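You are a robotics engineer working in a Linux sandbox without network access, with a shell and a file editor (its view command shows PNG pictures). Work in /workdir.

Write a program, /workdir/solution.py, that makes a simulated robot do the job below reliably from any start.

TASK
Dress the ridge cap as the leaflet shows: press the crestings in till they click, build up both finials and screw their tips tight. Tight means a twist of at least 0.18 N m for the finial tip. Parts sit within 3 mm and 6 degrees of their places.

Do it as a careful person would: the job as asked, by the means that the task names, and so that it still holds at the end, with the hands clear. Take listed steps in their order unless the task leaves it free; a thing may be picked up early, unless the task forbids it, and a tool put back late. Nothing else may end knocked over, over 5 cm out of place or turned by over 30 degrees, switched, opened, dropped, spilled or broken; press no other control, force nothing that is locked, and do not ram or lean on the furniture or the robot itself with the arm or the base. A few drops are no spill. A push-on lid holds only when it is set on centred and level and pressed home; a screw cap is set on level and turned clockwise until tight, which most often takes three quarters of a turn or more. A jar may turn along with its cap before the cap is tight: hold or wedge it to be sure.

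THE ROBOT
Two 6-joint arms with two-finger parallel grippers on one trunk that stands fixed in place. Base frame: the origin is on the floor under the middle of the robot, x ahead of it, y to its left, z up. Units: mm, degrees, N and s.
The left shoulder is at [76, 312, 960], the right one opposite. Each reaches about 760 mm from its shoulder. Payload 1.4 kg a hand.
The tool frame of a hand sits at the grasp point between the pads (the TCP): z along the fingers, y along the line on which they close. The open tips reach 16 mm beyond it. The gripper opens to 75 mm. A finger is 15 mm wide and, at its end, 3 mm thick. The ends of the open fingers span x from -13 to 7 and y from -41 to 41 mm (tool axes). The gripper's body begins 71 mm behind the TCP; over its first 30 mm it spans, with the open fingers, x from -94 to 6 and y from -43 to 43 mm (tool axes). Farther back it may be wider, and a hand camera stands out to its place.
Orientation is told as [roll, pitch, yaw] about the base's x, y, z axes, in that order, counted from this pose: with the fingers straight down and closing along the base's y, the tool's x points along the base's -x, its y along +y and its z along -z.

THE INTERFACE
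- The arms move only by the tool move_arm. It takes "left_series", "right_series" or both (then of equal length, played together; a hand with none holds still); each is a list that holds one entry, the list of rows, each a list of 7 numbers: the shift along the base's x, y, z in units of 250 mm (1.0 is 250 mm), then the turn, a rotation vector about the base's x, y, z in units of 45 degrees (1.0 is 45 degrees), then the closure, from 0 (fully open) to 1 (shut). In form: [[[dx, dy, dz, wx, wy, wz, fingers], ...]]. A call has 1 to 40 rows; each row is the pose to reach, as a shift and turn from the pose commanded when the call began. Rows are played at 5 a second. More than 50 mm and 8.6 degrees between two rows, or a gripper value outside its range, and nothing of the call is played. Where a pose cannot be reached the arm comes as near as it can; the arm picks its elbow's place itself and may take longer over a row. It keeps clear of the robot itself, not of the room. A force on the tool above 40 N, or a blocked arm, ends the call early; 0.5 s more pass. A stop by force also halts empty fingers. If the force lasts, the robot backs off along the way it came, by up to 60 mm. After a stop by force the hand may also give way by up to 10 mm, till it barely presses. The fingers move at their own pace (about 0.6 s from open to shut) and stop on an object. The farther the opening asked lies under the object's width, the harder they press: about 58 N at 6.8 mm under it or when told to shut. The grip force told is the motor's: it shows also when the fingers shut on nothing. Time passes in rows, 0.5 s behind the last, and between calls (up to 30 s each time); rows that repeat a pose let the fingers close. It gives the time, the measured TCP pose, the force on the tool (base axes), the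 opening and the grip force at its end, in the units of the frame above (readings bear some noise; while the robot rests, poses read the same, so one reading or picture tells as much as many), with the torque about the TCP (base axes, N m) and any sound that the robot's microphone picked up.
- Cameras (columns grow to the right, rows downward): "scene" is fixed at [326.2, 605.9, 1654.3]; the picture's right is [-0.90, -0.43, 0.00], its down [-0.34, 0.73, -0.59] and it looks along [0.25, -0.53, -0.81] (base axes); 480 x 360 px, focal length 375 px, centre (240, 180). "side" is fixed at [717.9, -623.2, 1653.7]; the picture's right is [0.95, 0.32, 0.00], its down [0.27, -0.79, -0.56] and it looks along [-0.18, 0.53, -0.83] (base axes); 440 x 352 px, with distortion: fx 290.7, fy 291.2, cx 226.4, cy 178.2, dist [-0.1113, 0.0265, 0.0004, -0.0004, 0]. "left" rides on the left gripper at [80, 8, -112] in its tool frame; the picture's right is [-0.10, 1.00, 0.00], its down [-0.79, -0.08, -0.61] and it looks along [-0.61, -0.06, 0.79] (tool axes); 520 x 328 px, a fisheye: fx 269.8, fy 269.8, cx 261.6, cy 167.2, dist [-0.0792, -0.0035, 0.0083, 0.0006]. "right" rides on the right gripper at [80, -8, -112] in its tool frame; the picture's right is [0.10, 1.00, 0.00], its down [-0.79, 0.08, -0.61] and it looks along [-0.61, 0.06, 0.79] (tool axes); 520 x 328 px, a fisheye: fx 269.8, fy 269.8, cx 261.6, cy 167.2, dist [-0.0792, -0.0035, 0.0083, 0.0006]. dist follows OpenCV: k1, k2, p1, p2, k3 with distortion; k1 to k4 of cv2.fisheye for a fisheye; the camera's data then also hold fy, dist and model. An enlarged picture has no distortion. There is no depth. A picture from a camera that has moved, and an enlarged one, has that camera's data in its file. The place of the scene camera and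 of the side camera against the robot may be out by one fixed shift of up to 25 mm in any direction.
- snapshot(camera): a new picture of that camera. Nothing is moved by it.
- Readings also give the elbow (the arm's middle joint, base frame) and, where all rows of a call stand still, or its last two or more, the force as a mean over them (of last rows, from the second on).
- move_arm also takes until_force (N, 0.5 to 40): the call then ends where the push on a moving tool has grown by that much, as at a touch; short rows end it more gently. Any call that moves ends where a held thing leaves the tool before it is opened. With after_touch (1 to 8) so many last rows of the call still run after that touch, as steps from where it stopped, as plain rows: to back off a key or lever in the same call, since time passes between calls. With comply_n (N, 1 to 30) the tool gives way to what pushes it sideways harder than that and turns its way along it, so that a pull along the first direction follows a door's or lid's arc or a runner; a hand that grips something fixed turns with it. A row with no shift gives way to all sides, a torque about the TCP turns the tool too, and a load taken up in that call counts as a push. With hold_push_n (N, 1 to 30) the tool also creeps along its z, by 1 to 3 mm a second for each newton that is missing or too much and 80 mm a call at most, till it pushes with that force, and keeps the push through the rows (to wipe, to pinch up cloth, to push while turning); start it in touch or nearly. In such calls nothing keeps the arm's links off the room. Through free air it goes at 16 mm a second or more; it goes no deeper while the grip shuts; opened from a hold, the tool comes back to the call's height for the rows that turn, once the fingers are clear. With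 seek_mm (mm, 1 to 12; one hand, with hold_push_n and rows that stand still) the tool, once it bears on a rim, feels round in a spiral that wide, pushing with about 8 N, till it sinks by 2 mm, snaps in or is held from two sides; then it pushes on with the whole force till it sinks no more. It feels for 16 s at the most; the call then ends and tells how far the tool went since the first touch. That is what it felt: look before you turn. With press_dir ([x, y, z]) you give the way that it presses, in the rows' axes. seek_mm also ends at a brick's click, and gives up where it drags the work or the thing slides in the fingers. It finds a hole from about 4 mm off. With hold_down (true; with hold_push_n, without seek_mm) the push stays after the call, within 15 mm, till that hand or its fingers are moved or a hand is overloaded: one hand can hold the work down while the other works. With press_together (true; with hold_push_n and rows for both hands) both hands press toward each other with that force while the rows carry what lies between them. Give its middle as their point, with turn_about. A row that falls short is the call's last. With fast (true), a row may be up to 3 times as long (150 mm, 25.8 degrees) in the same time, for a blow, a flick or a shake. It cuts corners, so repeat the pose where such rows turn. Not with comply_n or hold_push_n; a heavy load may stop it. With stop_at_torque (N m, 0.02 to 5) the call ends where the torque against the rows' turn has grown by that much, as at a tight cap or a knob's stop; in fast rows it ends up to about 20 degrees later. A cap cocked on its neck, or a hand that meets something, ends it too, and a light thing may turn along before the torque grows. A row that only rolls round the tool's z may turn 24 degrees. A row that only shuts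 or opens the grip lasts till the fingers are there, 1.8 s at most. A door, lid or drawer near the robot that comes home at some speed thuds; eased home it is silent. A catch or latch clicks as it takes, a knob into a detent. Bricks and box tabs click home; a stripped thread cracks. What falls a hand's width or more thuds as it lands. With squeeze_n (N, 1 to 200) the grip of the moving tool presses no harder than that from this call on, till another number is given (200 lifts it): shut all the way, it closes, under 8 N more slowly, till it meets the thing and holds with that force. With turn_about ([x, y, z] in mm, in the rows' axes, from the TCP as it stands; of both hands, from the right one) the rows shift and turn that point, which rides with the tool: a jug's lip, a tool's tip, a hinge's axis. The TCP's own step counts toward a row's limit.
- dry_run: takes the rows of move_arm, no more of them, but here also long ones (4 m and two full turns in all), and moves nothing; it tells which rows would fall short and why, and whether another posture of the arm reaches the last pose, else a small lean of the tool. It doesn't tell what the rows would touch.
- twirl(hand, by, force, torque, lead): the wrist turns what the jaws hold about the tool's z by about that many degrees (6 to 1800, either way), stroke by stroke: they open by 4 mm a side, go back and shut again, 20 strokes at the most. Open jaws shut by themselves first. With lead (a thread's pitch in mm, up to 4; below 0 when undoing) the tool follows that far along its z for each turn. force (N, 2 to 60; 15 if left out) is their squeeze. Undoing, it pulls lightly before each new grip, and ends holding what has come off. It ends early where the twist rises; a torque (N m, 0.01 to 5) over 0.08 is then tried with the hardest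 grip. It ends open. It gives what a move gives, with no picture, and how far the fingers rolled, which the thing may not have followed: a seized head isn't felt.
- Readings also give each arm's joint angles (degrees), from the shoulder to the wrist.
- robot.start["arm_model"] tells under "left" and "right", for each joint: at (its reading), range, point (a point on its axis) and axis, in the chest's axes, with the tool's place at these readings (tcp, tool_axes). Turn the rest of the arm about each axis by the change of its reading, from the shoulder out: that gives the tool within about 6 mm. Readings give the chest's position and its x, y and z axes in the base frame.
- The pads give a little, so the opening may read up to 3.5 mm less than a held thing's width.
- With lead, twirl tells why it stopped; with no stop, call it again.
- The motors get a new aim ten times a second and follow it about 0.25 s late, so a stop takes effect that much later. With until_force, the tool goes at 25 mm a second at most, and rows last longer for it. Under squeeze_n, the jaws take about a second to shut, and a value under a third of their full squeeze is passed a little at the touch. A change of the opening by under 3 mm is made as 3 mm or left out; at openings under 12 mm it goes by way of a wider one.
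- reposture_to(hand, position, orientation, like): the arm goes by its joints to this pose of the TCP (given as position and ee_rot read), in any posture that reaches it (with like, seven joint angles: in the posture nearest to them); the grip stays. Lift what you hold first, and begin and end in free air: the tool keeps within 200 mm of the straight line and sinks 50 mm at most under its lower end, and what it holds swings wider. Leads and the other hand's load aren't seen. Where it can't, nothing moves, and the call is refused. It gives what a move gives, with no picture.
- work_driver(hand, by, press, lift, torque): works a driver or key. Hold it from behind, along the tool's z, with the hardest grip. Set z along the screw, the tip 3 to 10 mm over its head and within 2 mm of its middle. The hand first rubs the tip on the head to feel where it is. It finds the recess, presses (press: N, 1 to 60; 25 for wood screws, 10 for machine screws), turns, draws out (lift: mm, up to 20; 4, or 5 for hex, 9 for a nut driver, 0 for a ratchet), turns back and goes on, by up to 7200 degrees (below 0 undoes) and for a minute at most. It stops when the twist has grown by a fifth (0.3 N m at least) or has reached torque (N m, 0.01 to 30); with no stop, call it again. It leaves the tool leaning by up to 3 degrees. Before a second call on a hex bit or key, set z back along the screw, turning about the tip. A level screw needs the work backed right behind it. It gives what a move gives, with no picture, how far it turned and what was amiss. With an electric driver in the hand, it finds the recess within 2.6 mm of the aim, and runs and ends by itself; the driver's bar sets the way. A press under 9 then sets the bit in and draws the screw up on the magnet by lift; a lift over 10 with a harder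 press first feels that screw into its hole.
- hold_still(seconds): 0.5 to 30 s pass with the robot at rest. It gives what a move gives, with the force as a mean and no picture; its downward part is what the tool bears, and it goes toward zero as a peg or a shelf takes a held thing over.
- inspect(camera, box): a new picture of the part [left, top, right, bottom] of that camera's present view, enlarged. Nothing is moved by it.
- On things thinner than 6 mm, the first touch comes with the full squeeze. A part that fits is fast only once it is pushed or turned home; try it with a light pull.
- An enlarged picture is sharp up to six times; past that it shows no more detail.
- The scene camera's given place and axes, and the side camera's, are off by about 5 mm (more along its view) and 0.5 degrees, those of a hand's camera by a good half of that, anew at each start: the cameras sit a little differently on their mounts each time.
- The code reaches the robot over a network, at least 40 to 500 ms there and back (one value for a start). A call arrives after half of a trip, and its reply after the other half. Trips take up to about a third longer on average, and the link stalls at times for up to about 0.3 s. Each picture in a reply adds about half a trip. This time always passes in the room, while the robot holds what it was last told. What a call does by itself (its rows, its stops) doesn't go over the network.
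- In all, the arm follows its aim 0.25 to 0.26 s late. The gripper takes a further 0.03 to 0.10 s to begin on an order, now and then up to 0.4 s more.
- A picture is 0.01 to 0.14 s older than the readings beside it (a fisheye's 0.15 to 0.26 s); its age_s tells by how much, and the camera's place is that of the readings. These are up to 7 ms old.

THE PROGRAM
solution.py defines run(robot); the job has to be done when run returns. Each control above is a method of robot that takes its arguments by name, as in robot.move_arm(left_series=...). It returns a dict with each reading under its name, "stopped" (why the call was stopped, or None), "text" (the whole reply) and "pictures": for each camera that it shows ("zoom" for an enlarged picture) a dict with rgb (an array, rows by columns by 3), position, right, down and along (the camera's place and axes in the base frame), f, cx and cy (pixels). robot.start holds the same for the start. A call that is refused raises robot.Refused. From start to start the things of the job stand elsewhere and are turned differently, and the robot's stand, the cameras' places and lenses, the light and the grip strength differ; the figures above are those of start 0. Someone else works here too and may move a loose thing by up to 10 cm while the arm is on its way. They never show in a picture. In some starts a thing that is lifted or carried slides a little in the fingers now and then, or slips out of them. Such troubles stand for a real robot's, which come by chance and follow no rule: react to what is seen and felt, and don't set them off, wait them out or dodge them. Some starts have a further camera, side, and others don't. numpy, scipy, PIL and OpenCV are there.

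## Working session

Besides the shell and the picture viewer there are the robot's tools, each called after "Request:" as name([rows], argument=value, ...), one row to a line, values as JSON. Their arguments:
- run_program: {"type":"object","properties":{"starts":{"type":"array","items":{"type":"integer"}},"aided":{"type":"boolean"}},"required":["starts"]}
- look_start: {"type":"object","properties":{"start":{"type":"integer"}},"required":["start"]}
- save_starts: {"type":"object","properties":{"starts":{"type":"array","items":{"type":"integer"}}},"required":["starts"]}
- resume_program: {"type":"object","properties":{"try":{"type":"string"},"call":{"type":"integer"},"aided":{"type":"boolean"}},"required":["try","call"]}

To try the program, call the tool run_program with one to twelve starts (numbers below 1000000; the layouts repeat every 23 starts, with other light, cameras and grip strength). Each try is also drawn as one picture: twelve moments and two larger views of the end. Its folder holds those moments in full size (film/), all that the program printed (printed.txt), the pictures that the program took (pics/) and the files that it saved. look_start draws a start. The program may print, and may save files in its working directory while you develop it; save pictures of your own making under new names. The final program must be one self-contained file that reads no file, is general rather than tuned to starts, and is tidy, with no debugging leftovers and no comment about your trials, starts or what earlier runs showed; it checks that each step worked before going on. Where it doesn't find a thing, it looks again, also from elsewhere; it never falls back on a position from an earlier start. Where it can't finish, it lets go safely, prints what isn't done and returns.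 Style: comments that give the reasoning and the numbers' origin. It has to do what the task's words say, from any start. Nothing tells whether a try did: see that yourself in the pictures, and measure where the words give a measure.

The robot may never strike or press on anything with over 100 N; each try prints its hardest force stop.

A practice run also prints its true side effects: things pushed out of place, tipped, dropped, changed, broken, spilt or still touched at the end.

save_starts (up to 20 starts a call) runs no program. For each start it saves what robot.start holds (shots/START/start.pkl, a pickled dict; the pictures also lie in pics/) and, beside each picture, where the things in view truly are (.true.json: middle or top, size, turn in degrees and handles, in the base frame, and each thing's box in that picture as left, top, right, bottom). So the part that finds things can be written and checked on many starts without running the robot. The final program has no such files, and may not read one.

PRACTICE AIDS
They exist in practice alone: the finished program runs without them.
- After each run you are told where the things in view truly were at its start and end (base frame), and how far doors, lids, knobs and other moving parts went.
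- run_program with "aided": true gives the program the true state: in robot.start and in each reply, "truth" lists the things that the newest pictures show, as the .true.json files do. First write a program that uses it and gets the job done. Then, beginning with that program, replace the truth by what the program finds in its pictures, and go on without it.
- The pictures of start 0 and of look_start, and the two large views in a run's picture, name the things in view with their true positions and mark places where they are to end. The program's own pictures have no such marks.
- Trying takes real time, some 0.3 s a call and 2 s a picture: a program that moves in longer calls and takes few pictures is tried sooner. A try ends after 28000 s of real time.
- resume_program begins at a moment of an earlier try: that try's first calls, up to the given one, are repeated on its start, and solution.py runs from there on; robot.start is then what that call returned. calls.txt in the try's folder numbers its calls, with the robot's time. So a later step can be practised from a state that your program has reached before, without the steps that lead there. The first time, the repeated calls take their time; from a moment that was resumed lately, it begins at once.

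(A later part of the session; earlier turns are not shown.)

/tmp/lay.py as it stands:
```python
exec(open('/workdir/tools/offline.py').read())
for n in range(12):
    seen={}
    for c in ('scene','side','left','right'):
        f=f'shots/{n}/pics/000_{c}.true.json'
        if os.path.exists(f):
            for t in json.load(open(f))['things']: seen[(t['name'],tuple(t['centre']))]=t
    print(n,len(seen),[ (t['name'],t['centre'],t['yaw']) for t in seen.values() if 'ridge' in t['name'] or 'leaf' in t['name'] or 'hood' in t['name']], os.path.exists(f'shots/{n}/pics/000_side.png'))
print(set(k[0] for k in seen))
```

```bash
cd /workdir && cat src/80_skills.py src/90_job.py; cat L E; ls tools runs
```

```text
# ---------------------------------------------------------------- handling a part

STROKES = 45         # about twice as many as the thread's 5.6 turns take
AWKWARD = 3.5        # a plan that costs more than this is worth making room for


class Fitter(Bench):
    """Takes the parts and fits them."""

    # ------------------------------------------------------------ taking and setting down

    def sight(self, plan, proof):
        """Makes sure, by that share of its outline, that the part is where the plan has it."""
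        part, planned = plan.part, plan.part.at()
        if self.look(plan.arm, part.spot()).proof[part] < proof:
            self.forget(part)
            raise Trouble(f"the {part.kind} isn't where it was")
        if np.linalg.norm((part.at() - planned)[:3, 3]) > 15:
            raise Trouble(f"the {part.kind} has moved")

    def take(self, plan, proof, grip=None):
        """Grips a part and lifts it."""
        arm, part, grip = plan.arm, plan.part, GRIPS[grip or plan.part.kind]

        def stance(rise=0):
            return raised(upright(part.at()) @ plan.take, rise)

        # The fingertips stay 15 mm over the part till it has been seen to be still there.
        self.travel(arm, stance(HEIGHT[part.kind] - grip.height + 24), grip.width + grip.spare)
        self.belief.loosen(part.slot, part.doubts(2, 0.5, 0.3, 2))
        self.sight(plan, proof)
        arm.go(stance(6), step=8)
        for rise in (5, 0, 0, 0):
            self.sight(plan, proof)
            if arm.settle(stance(rise), PAD, (1.5, 1.5, 1.0, 1.5, 1.5, 1.5)) < 1.7 and rise == 0:
                break
        else:
            raise Trouble(f"the hand doesn't come to rest at the {part.kind}")
        if part.kind in CRESTINGS:
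            self.emptied.append(inverse(self.ridge.at()) @ part.at())
        arm.grip(0)
        # The jaws centre the part and square it up. A round or two-faced one counts as turned the
        # way in which it will be set down.
        off = inverse(arm.tool()) @ stance()
        off = nudge(np.r_[off[:3, 3], turn_of(off)] * (1, 0, 1, 0, 1, 0))
        part.put(off @ inverse(plan.put), 0.3, 0.3, 0.5, 0.5, holder=arm)
        part.may_slide(1.2, 1)
        arm.held, arm.gripped, arm.sounds = part, grip.width, ""
        self.check_grip(arm)
        arm.go(raised(arm.tool(), 45), step=8, free=False, push=0.5 * UP)
        self.check_grip(arm)
        self.look(arm, part.spot(15))

    def let_go(self, arm):
        part, grip = arm.held, GRIPS[arm.held.kind]
        arm.rest()
        arm.grip(grip.width + (LETTING_GO if part.kind in CRESTINGS else grip.spare))
        arm.held = None

    def back_off(self, arm):
        T = arm.tool()
        arm.go(pose(-35 * T[:3, 2]) @ T, pose(-60 * T[:3, 2] + 10 * UP) @ T, step=8)

    def set_down(self, arm):
        """Stands the finial's part that is in the hand on a free spot, handy for this arm's rod."""
        part = arm.held
        goal = min((self.ridge.at() @ place_of(part.kind, end) for end in (1, -1)),
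                   key=lambda T: np.linalg.norm(T[:3, 3] - arm.points[0]))
        visited = [thing.at()[:3, 3] for thing in self.loose()] + 2 * [goal[:3, 3]]
        spot = cheapest(spots_for(arm, part.kind, inverse(part.at()), goal, visited, self.cloud()))
        if not spot:
            raise Trouble(f"there is no room for the {part.kind}")
        self.travel(arm, raised(spot[1], 20) @ inverse(part.at()))
        self.look(arm, part.spot(15))
        self.check_grip(arm)
        arm.go(spot[1] @ inverse(part.at()), step=4, free=False, push=-UP)
        x, y, _ = part.in_room()[:3, 3]
        yaw = heading(part.in_room()[:3, 0])
        self.let_go(arm)
        part.put(standing(x, y, TABLE, yaw), 3, 0.5, 0.2, 3)
        self.back_off(arm)
        self.look(arm, part.spot())

    # ------------------------------------------------------------ making room

    def loose(self, *kinds):
        return [thing for thing in self.things if thing.loose and thing.kind in (kinds or FINIAL)]

    def nearest_first(self, T):
        return sorted(self.arms, key=lambda arm: np.linalg.norm(T[:3, 3] - arm.points[0]))

    def choose(self, parts, goal):
        """The best way to fill a place, by the nearest arm and with the first part if that is easy."""
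        best = None
        for part, arm in product(parts, self.nearest_first(goal)):
            best = cheapest([*plans(arm, part, goal, self.cloud(part)), *filter(None, [best])])
            if best and best.cost < 1.5:
                break
        return best

    def most_in_the_way(self, plan, goal=None):
        tools = [plan.part.at() @ plan.take] + ([] if goal is None else [goal @ plan.put])
        return max((other for other in self.loose() if other is not plan.part), default=plan.part,
                   key=lambda other: sum(stance_cost(plan.arm, T, OPEN, 0, apply(other.at(), CLOUDS[other.kind]))
                                         for T in tools))

    def rake(self, take, hook, proof):
        """Draws a hood nearer that stands beyond the fingertips' reach."""
        arm, tip, hood = take.arm, take.part, hook.part

        def stance(drawn, rise):
            tool = hood.at() @ between(hook.take, hook.put, drawn)
            return raised(tool @ inverse(take.put), rise) @ inverse(tip.at())

        self.take(take, proof, "knob")
        # From the level hand only the neck is in view, so the hood is first seen from a steeper one.
        start = stance(0, 45)
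        self.travel(arm, drawn_in(arm, pose(start[:3, 3], hand_axes(42, heading(start[:3, 2])))))
        self.sight(hook, proof)
        self.travel(arm, stance(0, 30))
        for _ in range(2):
            self.look(arm, hood.spot())
            arm.settle(stance(0, 20), apply(tip.at(), (0, 0, 20)), (2, 2, 3, 3, 3, 3))
        for drawn, rise in ((0, -2), (1, 0), (0.8, 5), (0.8, 35)):
            arm.go(stance(drawn, rise), step=4, free=False)
        hood.put(pose((stance(0.8, 0) - stance(0, 0))[:3, 3]) @ hood.at(), 15, 0.5, 0.2, 10)
        self.look(arm, hood.spot())

    def pick_up(self, part, proof, depth=3):
        """Takes up the part, or a tip with which it has raked it nearer, or else a neighbour that
        is in the way of that. Returns the arm, if any of this can be done."""
        arm, bare = self.nearest_first(part.at())[0], self.cloud(*self.loose())
        plan, tips = easiest_hold(arm, part, bare), self.loose("tip")
        if part.kind == "hood" and tips and not (plan and plan.cost < AWKWARD):
            tip = min(tips, key=lambda tip: np.linalg.norm(tip.at()[:3, 3] - arm.points[0]))
            if raking := easiest_raking(arm, part, tip, self.cloud(part, tip)):
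                self.rake(*raking[1:], proof)
                return arm
            plan = (easiest_raking(arm, part, tip, bare) or [None])[-1]
        elif hold := easiest_hold(arm, part, self.cloud(part)):
            self.take(hold, proof)
            return arm
        return plan and depth and self.pick_up(self.most_in_the_way(plan), proof, depth - 1)

    def make_way(self, part, goal, proof, itself):
        """Moves a neighbour that keeps the hand from a part or its goal, or else the part itself:
        nearer, or turned the better way."""
        bare = self.cloud(part, *self.loose())
        plan = not itself and cheapest(plans(self.nearest_first(goal)[0], part, goal, bare))
        if plan and plan.cost < AWKWARD:
            part = self.most_in_the_way(plan, goal)
        arm = part.kind in FINIAL and self.pick_up(part, proof)
        if arm:
            self.set_down(arm)
        return bool(arm)

    def fetch(self, kind, end, proof):
        """Gets a part into a hand that can fit it, and returns that arm."""
        for moves in range(5):
            goal = self.ridge.at() @ place_of(kind, end)
            self.search(kind, self.nearest_first(goal))
            parts = sorted(self.loose(kind), key=lambda part: -end * (inverse(self.ridge.at()) @ part.at())[0, 3])
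            if not parts:
                raise Trouble(f"no {kind} is to be seen")
            plan = self.choose(parts, goal)
            if plan and plan.cost < AWKWARD or moves == 4:
                break
            if not self.make_way(parts[0], goal, proof, itself=kind == "hood" and moves % 2 == 0):
                break
        if not plan:
            raise Trouble(f"the {kind} can't be reached")
        self.take(plan, proof)
        return plan.arm

    # ------------------------------------------------------------ fitting

    def over(self, arm, place, height):
        """The hand's pose with its part at that height over a place on the ridge."""
        return raised(self.ridge.at() @ place, height) @ inverse(arm.held.at())

    def off_place(self, thing, place):
        """How far a part is from a place on the ridge: along it, across it and upward."""
        return (inverse(self.ridge.at()) @ thing.in_room() - place)[:3, 3]

    def height(self, arm, place):
        self.check_grip(arm)
        return self.off_place(arm.held, place)[2]

    def line_up(self, arm, place, height, tolerance, half=35):
        """Looks and corrects till a picture shows the part's lower end over its place."""
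        part = arm.held
        lower_end = (0, 0, part.shape.corners[:, 2].min())
        for _ in range(8):
            self.check_grip(arm)
            self.look(arm, (apply(part.in_room(), lower_end), half))
            goal, point = self.over(arm, place, height), apply(part.at(), lower_end)
            if np.abs(arm.off_by(goal, point, tolerance)[0]).max() < 1:
                return
            arm.settle(goal, point, 0.8 * np.array(tolerance), tries=4)

    def enter(self, arm, place):
        """Brings the tenon into its slot, or the bore onto its rod."""
        part, entry = arm.held, entry_of(arm.held.kind)
        self.travel(arm, self.over(arm, place, entry + 18))
        self.check_grip(arm)
        self.look(arm, part.spot(20))
        for _ in range(5):
            arm.go(self.over(arm, place, entry + 7), step=5)
            self.line_up(arm, place, entry + 6, (1.1, 1.1, 3.5, 1.5, 1.5, 1.5))
            arm.go(self.over(arm, place, entry - 10), step=3, free=False)
            # The arm is so soft that the least rubbing stops it, so it may need a light push.
            for force in (1.5, 3) if part.kind in CRESTINGS else (1, 2):
                if self.height(arm, place) > entry - 7:
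                    arm.follow([arm.joints_for(self.over(arm, place, entry - 10))[0]], free=False, push=-force * UP)
            if self.height(arm, place) < entry - 6:
                return
        raise Trouble(f"the {part.kind} won't go in")

    def press(self, arm, place):
        """Presses a cresting straight down, harder each time, till it clicks.

        The aims that make a straight push lie 10 mm ahead of the hand for each newton, so it takes
        long rows to build it up. A push along a plain line would go sideways and tip the ridge.
        """
        def clicked():
            return "snap" in arm.sounds or "click" in arm.sounds

        if not clicked():
            arm.follow(arm.line([self.over(arm, place, 2)], 3), free=False, push=-3 * UP)
        seated = arm.q
        for force in (22, 28, 34, 39, 39):
            if not clicked():
                self.check_grip(arm)
                aims = [seated + arm.yield_under(-f * UP, seated) for f in (6, 6, force, force, 0, 0)]
                arm.send(aims, [1] * len(aims), fast=True)
        if not clicked():
            raise Trouble(f"the {arm.held.kind} doesn't click")

    def lower(self, arm, place):
        """Slides a part down its rod till it rests."""
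        if arm.held.kind == "hood":
            # Its flat end passes the ridge's end with 1 mm to spare, so it has to be square to it.
            above = RIDGE_TOP - PLATE_TOP + 8
            arm.go(self.over(arm, place, above), step=8, free=False)
            self.line_up(arm, place, above, (2, 2, 5, 1, 1, 0.7), 70)
        arm.go(self.over(arm, place, 0), step=8, free=False)
        if self.height(arm, place) > 2:
            arm.follow([arm.joints_for(self.over(arm, place, 0))[0]], free=False, push=-1.5 * UP)
        if self.height(arm, place) > 12:
            raise Trouble(f"the {arm.held.kind} sticks on its rod")

    def screw(self, arm, tip, place):
        """Turns a tip down its thread, stroke by stroke, till it is tight."""
        width = GRIPS["tip"].width + GRIPS["tip"].spare
        stroke = longest_stroke(arm, upright(tip.at()), self.cloud(tip))

        def poses(hands):
            return [upright(tip.at()) @ hand for hand in hands]

        def nearest():
            return int(np.argmin([np.linalg.norm(turn_of(T @ inverse(arm.tool()))) for T in poses(stroke)]))

        def measure():
            self.belief.loosen(tip.slot, [0, 0, 1, 0, 0, 0])
            self.look(arm, (apply(tip.at(), (0, 0, 5)), 30))
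            return self.off_place(tip, place)[2]

        for count in range(STROKES):
            arm.go(*poses(stroke[nearest()::-1]), step=50)
            if count % 3 == 0:
                measure()
            arm.settle(poses(stroke)[0], PAD, (2, 2, 1.5, 2, 2, 3), tries=3)
            arm.grip(0)
            if not arm.holding():
                arm.grip(width)
                self.forget(tip)
                raise Trouble("the tip isn't on its rod")
            tight = (not arm.go(*poses(stroke[1:]), step=50, free=False, stop_at_torque=0.2)
                     and self.tighten(arm, poses(stroke[nearest():])))
            tip.guess = raised(tip.guess, -PITCH * 8 * nearest() / 360)
            if tight:
                arm.rest()
            arm.grip(width)
            if tight and measure() < 1.5:
                return
        raise Trouble("the tip doesn't get tight")

    def tighten(self, arm, arc):
        """Goes on along the arc in small steps, and tells whether the tip got tight.

        The joints' friction adds up to 0.11 N m to the reading, so 0.32 leaves more than the 0.18 asked.
        """
        firm = 0
        for A, B in zip(arc, arc[1:]):
            for share in (0.5, 1):
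                arm.go(between(A, B, share), step=50, free=False)
                firm += arm.twist > 0.32
                if firm == 3 or arm.twist > 0.48:
                    return True
        return False

    def fitted(self, kind, end):
        return next((thing for thing in self.things
                     if thing.kind == kind and thing.fitted_to and thing.guess[0, 3] * end > 0), None)

    def fit(self, kind, end, proof):
        place = place_of(kind, end)
        arm, part = self.nearest_first(self.ridge.at() @ place)[0], self.fitted(kind, end)
        if not part:
            arm = next((arm for arm in self.arms if arm.held), None) or self.fetch(kind, end, proof)
            part = arm.held
            self.enter(arm, place)
            if kind in CRESTINGS:
                self.press(arm, place)
            else:
                self.lower(arm, place)
            self.let_go(arm)
            part.put(raised(place, THREAD * (kind == "tip")), 0.4, 2 if kind == "tip" else 0.5, 0.3, 0.5,
                     fitted_to=self.ridge)
        if kind == "tip":
            self.screw(arm, part, place)
        self.back_off(arm)
        self.look(arm, part.spot(20))
        self.park(arm)

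    def recover(self, kind, end):
        """Brings the hands up clear. A part that has left its hand has to be found anew, and one
        that can't be fitted as it is held is set down."""
        place = place_of(kind, end)
        for arm in self.arms:
            # What it has learnt of its friction while it was held up by something is worthless.
            arm.lead, arm.droop, part = FRICTION_LEAD, np.zeros(6), arm.held
            if part and not arm.holding():
                arm.grip(GRIPS[part.kind].width + GRIPS[part.kind].spare)
                arm.held = None
                self.forget(part)
            elif part and np.linalg.norm(self.off_place(part, place)[:2]) < 10:
                arm.go(self.over(arm, place, entry_of(kind) + 18), step=8, free=False, push=UP)
            if arm.held and part.kind in FINIAL and (part.kind != kind or strain(arm, self.over(arm, place, 0)) > AWKWARD):
                self.set_down(arm)

    def fill(self, kind, end):
        for attempt in range(6):
            try:
                if attempt:
                    self.recover(kind, end)
                # A part that is found again where it seemed to be gone is just hard to make out.
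                return self.fit(kind, end, proof=0.25 if attempt else 0.45)
            except Trouble as trouble:
                if attempt == 5:
                    raise
                print(f"Trying again: {trouble}.")


def run(robot):
    fitter = Fitter(robot)
    to_do = list(product(CRESTINGS + FINIAL, (1, -1)))
    try:
        fitter.survey()
        while to_do:
            fitter.fill(*to_do[0])
            to_do.pop(0)
        print("The ridge cap is dressed and both tips are tight.")
    except Trouble as trouble:
        print(f"Stopped: {trouble}. Not fitted: {', '.join(kind for kind, _ in to_do)}.")
#!/bin/sh
# short log of a run
cd /workdir; for d in runs/$1*; do echo "== $d"; grep -v "  sync\|  fit\|  settle\|CHECKP" $d/log.txt | sed 's/TRUE.*yaw/T yaw/; s/  */ /g' | cut -c1-${W:-200} | tail -${2:-1000}; cat $d/printed.txt; done
#!/bin/sh
# events of a run: E 034_start1 [pattern] [max lines]
cd /workdir; for d in runs/$1*; do echo "== $d"; grep -E "${2:-TROUBLE|FITTED|Error|SCREW|thud}" $d/log.txt | sed 's/TRUE//; s/  */ /g; s/\.0\b//g' | cut -c1-${W:-150} | head -${3:-60}; done
runs:
002_start0
003_start0
004_start0
005_start0
006_start0
006_start5
007_start0
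008_start0
008_start1
009_start0
009_start2
009_start4
010_start0
011_start0
011_start4
011_start9
012_start0
012_start3
013_start0
014_start0
015_start0
016_start0
017_start0
018_start0
019_start0
020_start0
021_start0
022_start0
023_start0
024_start0
025_start0
026_start0
027_start0
028_start0
029_start0
030_start0
031_start0
032_start0
033_start1
033_start10
033_start3
033_start5
033_start7
033_start8
034_start1
034_start2
035_start3
035_start4
036_start4
037_start4
037_start9
038_start9
039_start4
039_start9
040_start4
040_start9
041_start5
041_start9
042_start10
042_start11
042_start28
042_start6
042_start7
042_start8

tools:
armfit.py
ba.py
core.py
devbase.py
e1.py
e2.py
e3.py
ed.py
fitfinger.py
geo.py
hooks.py
kin.py
lay.py
mont.py
offline.py
plot.py
recs.py
shapes0.py
x1.py
x2.py
x3.py
x4.py
x5.py
x6.py
x7.py
x8.py
x9.py
```

```bash
cd /workdir && cp -r src /tmp/src_bak4 && cat tools/x1.py tools/x2.py tools/ed.py tools/offline.py tools/recs.py tools/mont.py; cat /tmp/pl.py; ls runs/042_start7 | grep -v '^o[0-9]' ; W=170 ./E 042_start7 "TROUBLE|Error|thud|left the tool|RAKE|MOVED|SETDOWN|INHAND|PLAN hood|TAKEN hood|ident.*hood|sight hood" 50; nproc
```

```text
few_strokes(1)
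_go = Arm.follow
def _f(self, *a, **k):
    r = _go(self, *a, **k)
    import sys
    f = sys._getframe(1)
    if f.f_code.co_name == 'go': f = f.f_back
    if f.f_code.co_name == 'rake':
        hood = f.f_locals['hood']; c = apply(f.f_locals['tip'].in_room(), (-8.6, 0, 19.9)) - hood.at()[:3, 3]
        log('RAKESTEP', r, 'waist', c, 'F', self.reply[self.name + '_contact_force'], 'J3 %.0f' % self.q[2], self.width)
        v = View(self.robot.snapshot(camera=self.name)['pictures'][self.name]); cv2.imwrite('r%04d.jpg' % v.n, v.rgb[::-1, ::-1, ::-1]); log(tru(hood), tru(f.f_locals['tip']))
    return r
Arm.follow = _f
def run(robot):
  try:
    b = begin(robot); b.survey(); b.fill('hood', -1)
  except Exception: log(traceback.format_exc())
  finally: dump()
def sub(f,a,b,n=1):
    f=f if f.startswith('/') else '/workdir/'+f
    s=open(f).read(); assert a in s,(f,a); open(f,'w').write(s.replace(a,b,n))
def cut(f,a,b,new):
    f=f if f.startswith('/') else '/workdir/'+f
    s=open(f).read(); i=s.index(a); j=s.index(b,i) if b else len(s); open(f,'w').write(s[:i]+new+s[j:])
import sys, os; sys.path.insert(0,'/workdir/tools'); os.environ['OMP_NUM_THREADS']='1'
import core, pickle, json
exec(core.source())
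from mont import mont
np.set_printoptions(precision=2,suppress=True,linewidth=200)
class Fake:
    def __init__(s,n=0): s.start=pickle.load(open(f'/workdir/shots/{n}/start.pkl','rb'))
exec(open('/workdir/tools/offline.py').read())
import glob
def pics_of(run):
    """call number -> picture file"""
    calls=[l.split() for l in open(run+'/calls.txt')]; ns=[int(c[0]) for c in calls if c[-1] in('snapshot','inspect')]
    fs=[f for f in sorted(glob.glob(run+'/pics/*.png'),key=lambda f:int(os.path.basename(f).split('_')[0])) if not os.path.basename(f).startswith('000_')]
    return dict(zip(ns[-len(fs):],fs))
def bench_of(run):
    f=Fake(); f.start=pickle.load(open(run+'/start.pkl','rb')); return Bench(f)
def rec_scene(b,r):
    """camera pose and things (kind, pose in camera frame) of a recorded fit"""
    a=b.arms[r['arm']!='left']; m=r['mean']; hand=inverse(r['told_mount']@nudge(m[a.mount])); room=hand@inverse(r['tool'])
    return [(k,(hand if h else room)@g@nudge(m[s]),h) for k,s,g,h,t in r['things'] if h in(None,r['arm'])]
def view_of(P,n,p): return View(dict(p,rgb=cv2.imread(P[n])[...,::-1].copy()))
def rectify(v,T,y,x0,x1,z0,z1,s=10):
    X,Z=np.meshgrid(np.arange(x0,x1,1/s),np.arange(z1,z0,-1/s)); Y=y(X,Z) if callable(y) else np.full_like(X,y)
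    at=v.pixels(apply(T,np.stack([X,Y,Z],-1))).astype(np.float32); im=cv2.remap(v.rgb[...,::-1],at[...,0],at[...,1],cv2.INTER_CUBIC).copy()
    for x in range(x0,x1,5):
        for z in range(z0,z1,5): cv2.circle(im,((x-x0)*s,(z1-z)*s),1,(0,0,255) if x%10==0 and z%10==0 else (255,0,0),-1)
    for x in range(x0,x1,10): cv2.putText(im,str(x),((x-x0)*s,12),0,.4,(0,0,255))
    for z in range(z0,z1,10): cv2.putText(im,str(z),(0,(z1-z)*s),0,.4,(0,0,255))
    return im
import sys, cv2, numpy as np
def mont(files, out, cols=2, scale=1.0, label=True):
    ims=[]
    for f in files:
        im=cv2.imread(f) if isinstance(f,str) else f
        if scale!=1: im=cv2.resize(im,None,fx=scale,fy=scale,interpolation=cv2.INTER_CUBIC if scale>1 else cv2.INTER_AREA)
        if label and isinstance(f,str):
            im=im.copy(); cv2.putText(im,'/'.join(f.split('/')[-3:]).replace('pics/','').replace('.png',''),(3,12),0,0.4,(0,255,255),1)
        ims.append(im)
    h=max(i.shape[0] for i in ims); w=max(i.shape[1] for i in ims)
    rows=(len(ims)+cols-1)//cols
    o=np.zeros((rows*h,cols*w,3),np.uint8)
    for k,i in enumerate(ims):
        o[k//cols*h:k//cols*h+i.shape[0],k%cols*w:k%cols*w+i.shape[1]]=i
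    cv2.imwrite(out,o)
if __name__=='__main__':
    mont(sys.argv[4:],sys.argv[1],int(sys.argv[2]),float(sys.argv[3]))
exec(open('/workdir/tools/lay.py').read())
class Dry(Fitter):
    def search(s,*a): pass
    def take(s,plan,proof): s.last=plan; s.out.append('%s%s:%.1f/%.0f'%(plan.part.kind[:2],plan.arm.name[0],plan.cost,angle_between(plan.take[:3,2],-UP))); plan.part.was=plan.part.at(); plan.part.put(inverse(plan.put),1,1,1,1,holder=plan.arm); plan.arm.held=plan.part
    def set_down(s,arm,goal):
        part=arm.held; visited=[t.at()[:3,3] for t in s.loose()]+2*[goal[:3,3]]
        spot=cheapest(spots_for(arm,part.kind,inverse(part.at()),goal,visited,s.cloud()))
        if not spot: raise Trouble('no room')
        s.out.append('SHIFT(%d,%d>%d,%d c%.1f)'%(*part.was[:2,3],*spot[1][:2,3],spot[0])); part.put(spot[1],1,1,1,1); arm.held=None
for a in sys.argv[1:]:
    n,seed=map(int,a.split('/')); b=layout(n,seed,Dry); b.out=[]; b.emptied=[inverse(b.ridge.at())@t.at() for t in b.loose(*CRESTINGS)]; t0=time.time()
    for kind in CRESTINGS+FINIAL:
        for end in (1,-1):
            part=max(b.loose(kind),key=lambda t:end*t.at()[1,3])
            if not(seed and kind in CRESTINGS):
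              try: arm=b.fetch(kind,end,0); part=arm.held; arm.held=None
              except Trouble as e: b.out.append(kind.upper()+'%d! %s'%(end,e))
            for arm in b.arms: arm.held=None
            part.put(place_of(kind,end),1,1,1,1,fitted_to=b.ridge)
    print(a,'%.0fs'%(time.time()-t0),' '.join(o for i,o in enumerate(b.out) if 'SHIFT' in o or '!' in o or float(o[4:].split('/')[0])>2.2 or 'SHIFT' in ''.join(b.out[max(i-1,0):i+2])),flush=True)
calls.txt
ck_clover-1.pkl
ck_clover1.pkl
ck_lily-1.pkl
ck_lily1.pkl
ck_ring-1.pkl
ck_ring1.pkl
ck_survey.pkl
ck_trouble470.pkl
ck_trouble513.pkl
ck_trouble543.pkl
ck_trouble573.pkl
ck_trouble597.pkl
film
film.png
log.txt
looks.pkl
moves.pkl
pics
printed.txt
solution.py
start.pkl
== runs/042_start7
[9 10s] ident ('hood', array([758., 336., 740.]), '0.61') [730. 334. 765.]
[41 57s] ident ('hood', array([ 666., -472., 740.]), '0.88') [ 642. -470. 765.]
[230 283s] MOVED lily cresting [669. -75. 825.] yaw -90 tilt 0
[393 495s] PLAN hood left 2.57 lean 55 [752.34 338.27 740.47] bearing 9
[398 503s] sight hood 0.55
[402 507s] sight hood 0.62
[409 513s] sight hood 0.59
[419 523s] TAKEN hood w 32.9 in-hand off [ 0.38 -0.14 -0.88] [-0.29 -0.69 0.06] [752, 356, 794] yaw 107 tilt 2 z [765, 823] err [-17. -9.84 0.88]
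[470 609s] TROUBLE Trying again: the hood sticks on its rod.
[513 675s] TROUBLE Trying again: the hood sticks on its rod.
[543 729s] TROUBLE Trying again: the hood sticks on its rod.
[573 779s] TROUBLE Trying again: the hood sticks on its rod.
[579 792s] INHAND hood [0.89 0.76 1. ] [ 1.05 -1.23 -0.08] q 0.48 w 30.9 [674, 143, 963] yaw 60 tilt 4 z [932, 995] err [-17.89 -3.56 -0.11]
[597 820s] TROUBLE Trying again: the hood sticks on its rod.
[603 831s] INHAND hood [4.3 5.34 0.2 ] [ 3.5 -2.15 -1.21] q 0.65 w 30.8 [672, 144, 963] yaw 62 tilt 5 z [932, 995] err [-20.07 -1.48 0.77]
2
```

View /workdir/start0/pics/000_scene.png

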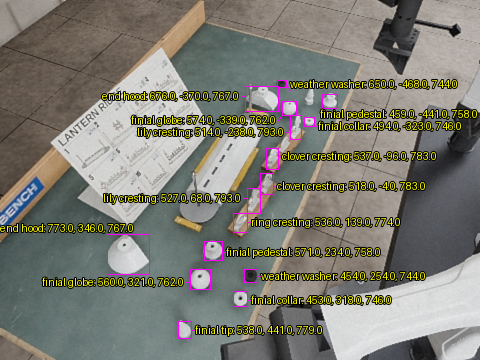

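```bash
cd /workdir && cat tools/core.py tools/lay.py; grep -n "hood" runs/042_start7/log.txt | head -30 | cut -c1-260; python3 tools/mont.py v/m.png 3 0.5 runs/042_start7/o0009.jpg runs/042_start7/o0397.jpg runs/042_start7/o0398.jpg runs/042_start7/o0402.jpg runs/042_start7/o0409.jpg runs/042_start7/o0419.jpg; ls runs/042_start7/o04[0-2]*
```

```text
"""loads the src files into one namespace"""
import glob, os
def source(upto='99'):
    return ''.join(open(f).read() for f in sorted(glob.glob('/workdir/src/*.py')) if os.path.basename(f)[:2]<=upto)
exec(open('/workdir/tools/offline.py').read())
import time
LAY=pickle.load(open('/workdir/v/lay.pkl','rb'))
def layout(n,seed=0,cls=None):
    """a bench with the things of layout n at their true places; seed>0 jitters them"""
    rng=np.random.default_rng(seed*100+n)
    b=(cls or Fitter)(Fake(n)); b.ridge.kind='ridge'
    b.ridge.put(standing(667+(rng.uniform(-12,12) if seed else 0),-47+(rng.uniform(-12,12) if seed else 0),TABLE,90+(rng.uniform(-3,3) if seed else 0)),1,1,1,1); b.things.append(b.ridge)
    L=[([k for k in HEIGHT if k in a.replace('cresting','')][0],np.array(c[:2],float),y) for a,c,y in LAY[n]]
    r=[l for l in L if l[0] in('clover','lily') and l[1][1]<-50]; L.append(('ring',(r[0][1]+r[1][1])/2,r[0][2]))
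    L.append(('tip',None,0))
    def add(k,xy,yaw):
        t=b.spare.pop(); t.kind=k; T=standing(*xy,TABLE+(RACK_TOP if k in CRESTINGS else 0),yaw)
        if k=='hood': T=T@pose((-15,0,0))
        t.put(T,1,1,1,1); b.things.append(t)
    rad=lambda k: 55 if k=='hood' else 25
    for k,xy,yaw in sorted(L,key=lambda l:(l[0] not in CRESTINGS,l[0]!='hood',l[1] is None)):
        if k not in CRESTINGS and (xy is None or seed):
            side=-1 if xy is None else np.sign(xy[1])
            for _ in range(500):
                c=np.array([rng.uniform(672,815),-47+side*rng.uniform(305,440)]) if k=='hood' else np.array([rng.uniform(435,660),-47+side*rng.uniform(215,495)])
                cl=np.vstack([apply(b.ridge.at(),CLEATS)]+[apply(t.at(),CLOUDS[t.kind]) for t in b.things]+[apply(t.at(),RACK) for t in b.things if t.kind in CRESTINGS])
                if np.linalg.norm(cl[:,:2]-c,axis=1).min()>rad(k)+28: break
            xy=c
            if k=='hood': yaw=side*90+rng.uniform(-36,36)
        add(k,xy,yaw or 0)
    return b
6:[9 10s]   fit l [9] d [-4.25 -2.57  1.81] [ 0.11  0.29 -0.2 ] hood:0.61/228
7:[9 10s]   ident ('hood', array([758., 336., 740.]), '0.61') [730. 334. 765.]
20:[19 27s]   fit l [19] d [-0.28 -0.33 -1.39] [-0.16  0.08 -0.06] ridge:0.69/296 hood:0.62/15 globe:1.00/15 clover:0.71/68 tip:0.93/30 collar:0.79/29 clover:0.71/61
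28:[26 40s]   fit l [26] d [-0.83 -2.3   0.75] [-0.37 -0.02 -0.09] ridge:0.71/224 hood:0.62/55 globe:0.91/22 clover:0.55/45 tip:0.89/34 collar:0.77/32 clover:0.65/36 washer:0.86/31 lily:0.71/51 ring:0.66/39
30:[30 45s]   fit l [30] d [ 0.22 -1.14  0.88] [-0.09 -0.13  0.05] ridge:0.75/219 hood:0.63/70 globe:0.87/36 tip:0.83/33
36:[40 55s]   fit r [40] d [-11.65  -5.14  -4.76] [-3.5   2.86  1.87] ridge:0.69/368 hood:0.65/37 globe:0.87/22 clover:0.66/79 tip:0.92/23 collar:0.56/17 clover:0.70/86 washer:0.91/21 lily:0.67/70 ring:0.62/41 pedestal:0.78/31
37:[41 57s]   fit r [41] d [-1.58  0.21 -0.18] [ 0.03  0.02 -0.16] hood:0.88/129
38:[41 57s]   ident ('hood', array([ 666., -472.,  740.]), '0.88') [ 642. -470.  765.]
53:[51 74s]   fit r [51] d [ 0.66  0.98 -0.69] [ 0.18  0.   -0.02] ridge:0.69/313 hood:0.64/36 globe:0.94/19 clover:0.72/79 tip:0.88/20 collar:0.68/16 clover:0.75/80 washer:0.92/21 lily:0.73/69 ring:0.72/39 pedestal:0.75/32 hood:0.96/47 globe:0.92/26 lily:0.63
54:[54 77s]   fit r [54] d [-1.31  2.26  0.81] [0.66 0.03 0.08] ridge:0.67/208 hood:0.64/27 globe:0.71/15 clover:0.73/48 tip:0.93/11 clover:0.69/54 washer:0.84/11 lily:0.56/52 ring:0.72/28 pedestal:0.79/22 hood:0.85/48 globe:0.89/28 lily:0.67/76 washer:0.94/31
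55:[57 80s]   fit r [57] d [-0.27 -1.25  0.52] [ 0.13 -0.09 -0.22] ridge:0.77/311 hood:0.52/18 clover:0.66/29 hood:0.87/80 globe:0.83/40 lily:0.73/14 ring:0.77/32 collar:0.77/27
60:[63 91s]   fit r [63] d [ 4.1  -4.52 -1.38] [-0.83  0.03 -0.16] ridge:0.49/151 hood:0.73/39 globe:0.71/30 clover:0.33/139 tip:0.89/34 collar:0.61/28 clover:0.28/141 washer:0.85/38 lily:0.69/156 ring:0.88/108 pedestal:0.75/42
63:[64 92s]   fit r [64] d [-0.01  0.    0.08] [ 0.01 -0.    0.02] ridge:0.34/129 hood:0.36/72 globe:0.60/57 clover:0.84/86 lily:0.48/360 ring:0.77/110
65:[67 95s]   fit r [67] d [ 0.28 -0.77  0.13] [-0.13 -0.06  0.01] ridge:0.76/147 hood:0.63/32 globe:0.72/24 clover:0.79/218 tip:0.91/35 collar:0.64/29 clover:0.77/146 washer:0.88/39 lily:0.70/232 ring:0.84/128 pedestal:0.84/38 ring:0.65/11
66:[68 96s]   fit r [68] d [ 0.    0.05 -0.03] [ 0.   -0.04 -0.01] ridge:0.65/125 hood:0.48/57 globe:0.59/36 clover:0.69/207 lily:0.55/198 ring:0.73/124
69:[71 98s]   fit r [71] d [ 0.41 -0.31  0.1 ] [-0.11 -0.09 -0.05] ridge:0.72/154 hood:0.63/31 globe:0.71/22 clover:0.73/217 tip:0.80/34 collar:0.67/28 clover:0.81/145 washer:0.89/39 lily:0.63/227 ring:0.83/127 pedestal:0.79/36 ring:0.53/14
70:[72 99s]   fit r [72] d [ 0.01  0.03 -0.01] [-0.   -0.03 -0.02] ridge:0.67/129 hood:0.49/51 globe:0.62/32 clover:0.72/222 lily:0.52/395 ring:0.75/125
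73:[78 105s]   fit r [78] d [-0.34 -1.09 -0.79] [-0.09  0.08 -0.02] ridge:0.76/137 hood:0.70/37 globe:0.71/30 clover:0.74/153 tip:0.86/35 collar:0.67/28 clover:0.76/134 washer:0.88/38 ring:0.87/109 pedestal:0.72/43
75:[79 106s]   fit r [79] d [-0.06 -0.    0.03] [-0.01 -0.05  0.01] ridge:0.76/111 hood:0.52/60 globe:0.68/43 clover:0.66/210 ring:0.86/112 lily:0.67/193
77:[84 113s]   fit r [84] d [0.19 0.27 0.54] [ 0.04 -0.09 -0.  ] ridge:0.90/222 hood:0.48/36
80:[88 118s]   fit r [88] d [ 0.21 -0.38  0.05] [-0.   -0.02 -0.04] ridge:0.90/189 hood:0.54/41
84:[95 124s]   fit r [95] d [-0.54  0.07 -0.8 ] [-0.1   0.11  0.08] ridge:0.93/190 hood:0.53/43
88:[102 131s]   fit r [102] d [ 0.13 -0.17  0.24] [ 0.03 -0.05 -0.05] ridge:0.90/186 hood:0.49/39
95:[111 142s]   fit r [111] d [ 0.14  0.07 -0.04] [ 0.04 -0.03 -0.02] ridge:0.89/194 hood:0.61/53 lily:0.60/171
100:[118 151s]   fit r [118] d [0.7  2.09 1.26] [ 0.33 -0.2  -0.03] ridge:0.79/169 hood:0.62/29 clover:0.56/136 lily:0.64/92 hood:0.84/49 globe:0.88/38 lily:0.66/158 washer:0.90/36 tip:0.81/54 ring:0.87/101 collar:0.84/25
103:[122 155s]   fit r [122] d [0.14 1.12 0.63] [ 0.01 -0.03  0.13] ridge:0.74/152 hood:0.66/31 clover:0.71/147 lily:0.64/91 hood:0.85/36 globe:0.73/39 lily:0.70/224 washer:0.87/35 tip:0.92/79 ring:0.83/122 collar:0.84/29
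107:[129 160s]   fit r [129] d [-0.31  0.65  0.04] [0.06 0.06 0.02] ridge:0.74/154 hood:0.74/31 clover:0.73/145 lily:0.71/93 hood:0.81/35 globe:0.76/40 lily:0.74/223 washer:0.89/35 tip:0.92/79 ring:0.80/122 collar:0.78/28
111:[137 168s]   fit r [137] d [0.23 0.99 0.  ] [0.11 0.01 0.08] ridge:0.77/147 hood:0.70/31 clover:0.77/134 lily:0.63/92 hood:0.80/49 globe:0.81/38 washer:0.90/37 tip:0.83/57 ring:0.78/110 collar:0.91/26
115:[143 177s]   fit r [143] d [-0.25 -1.39 -1.01] [-0.3  0.1 -0.1] ridge:0.87/192 hood:0.39/28 lily:0.57/204
118:[147 181s]   fit r [147] d [ 0.13 -0.14 -0.04] [-0.01 -0.02 -0.04] ridge:0.86/193 hood:0.47/29 lily:0.53/208
runs/042_start7/o0401.jpg
runs/042_start7/o0402.jpg
runs/042_start7/o0408.jpg
runs/042_start7/o0409.jpg
runs/042_start7/o0418.jpg
runs/042_start7/o0419.jpg
runs/042_start7/o0424.jpg
runs/042_start7/o0425.jpg
runs/042_start7/o0428.jpg
runs/042_start7/o0429.jpg
```

```bash
cd /workdir && python3 tools/mont.py v/m.png 2 0.6 runs/042_start7/o0009.jpg runs/042_start7/o0401.jpg runs/042_start7/o0402.jpg runs/042_start7/o0419.jpg
```

```text
(no output)
```

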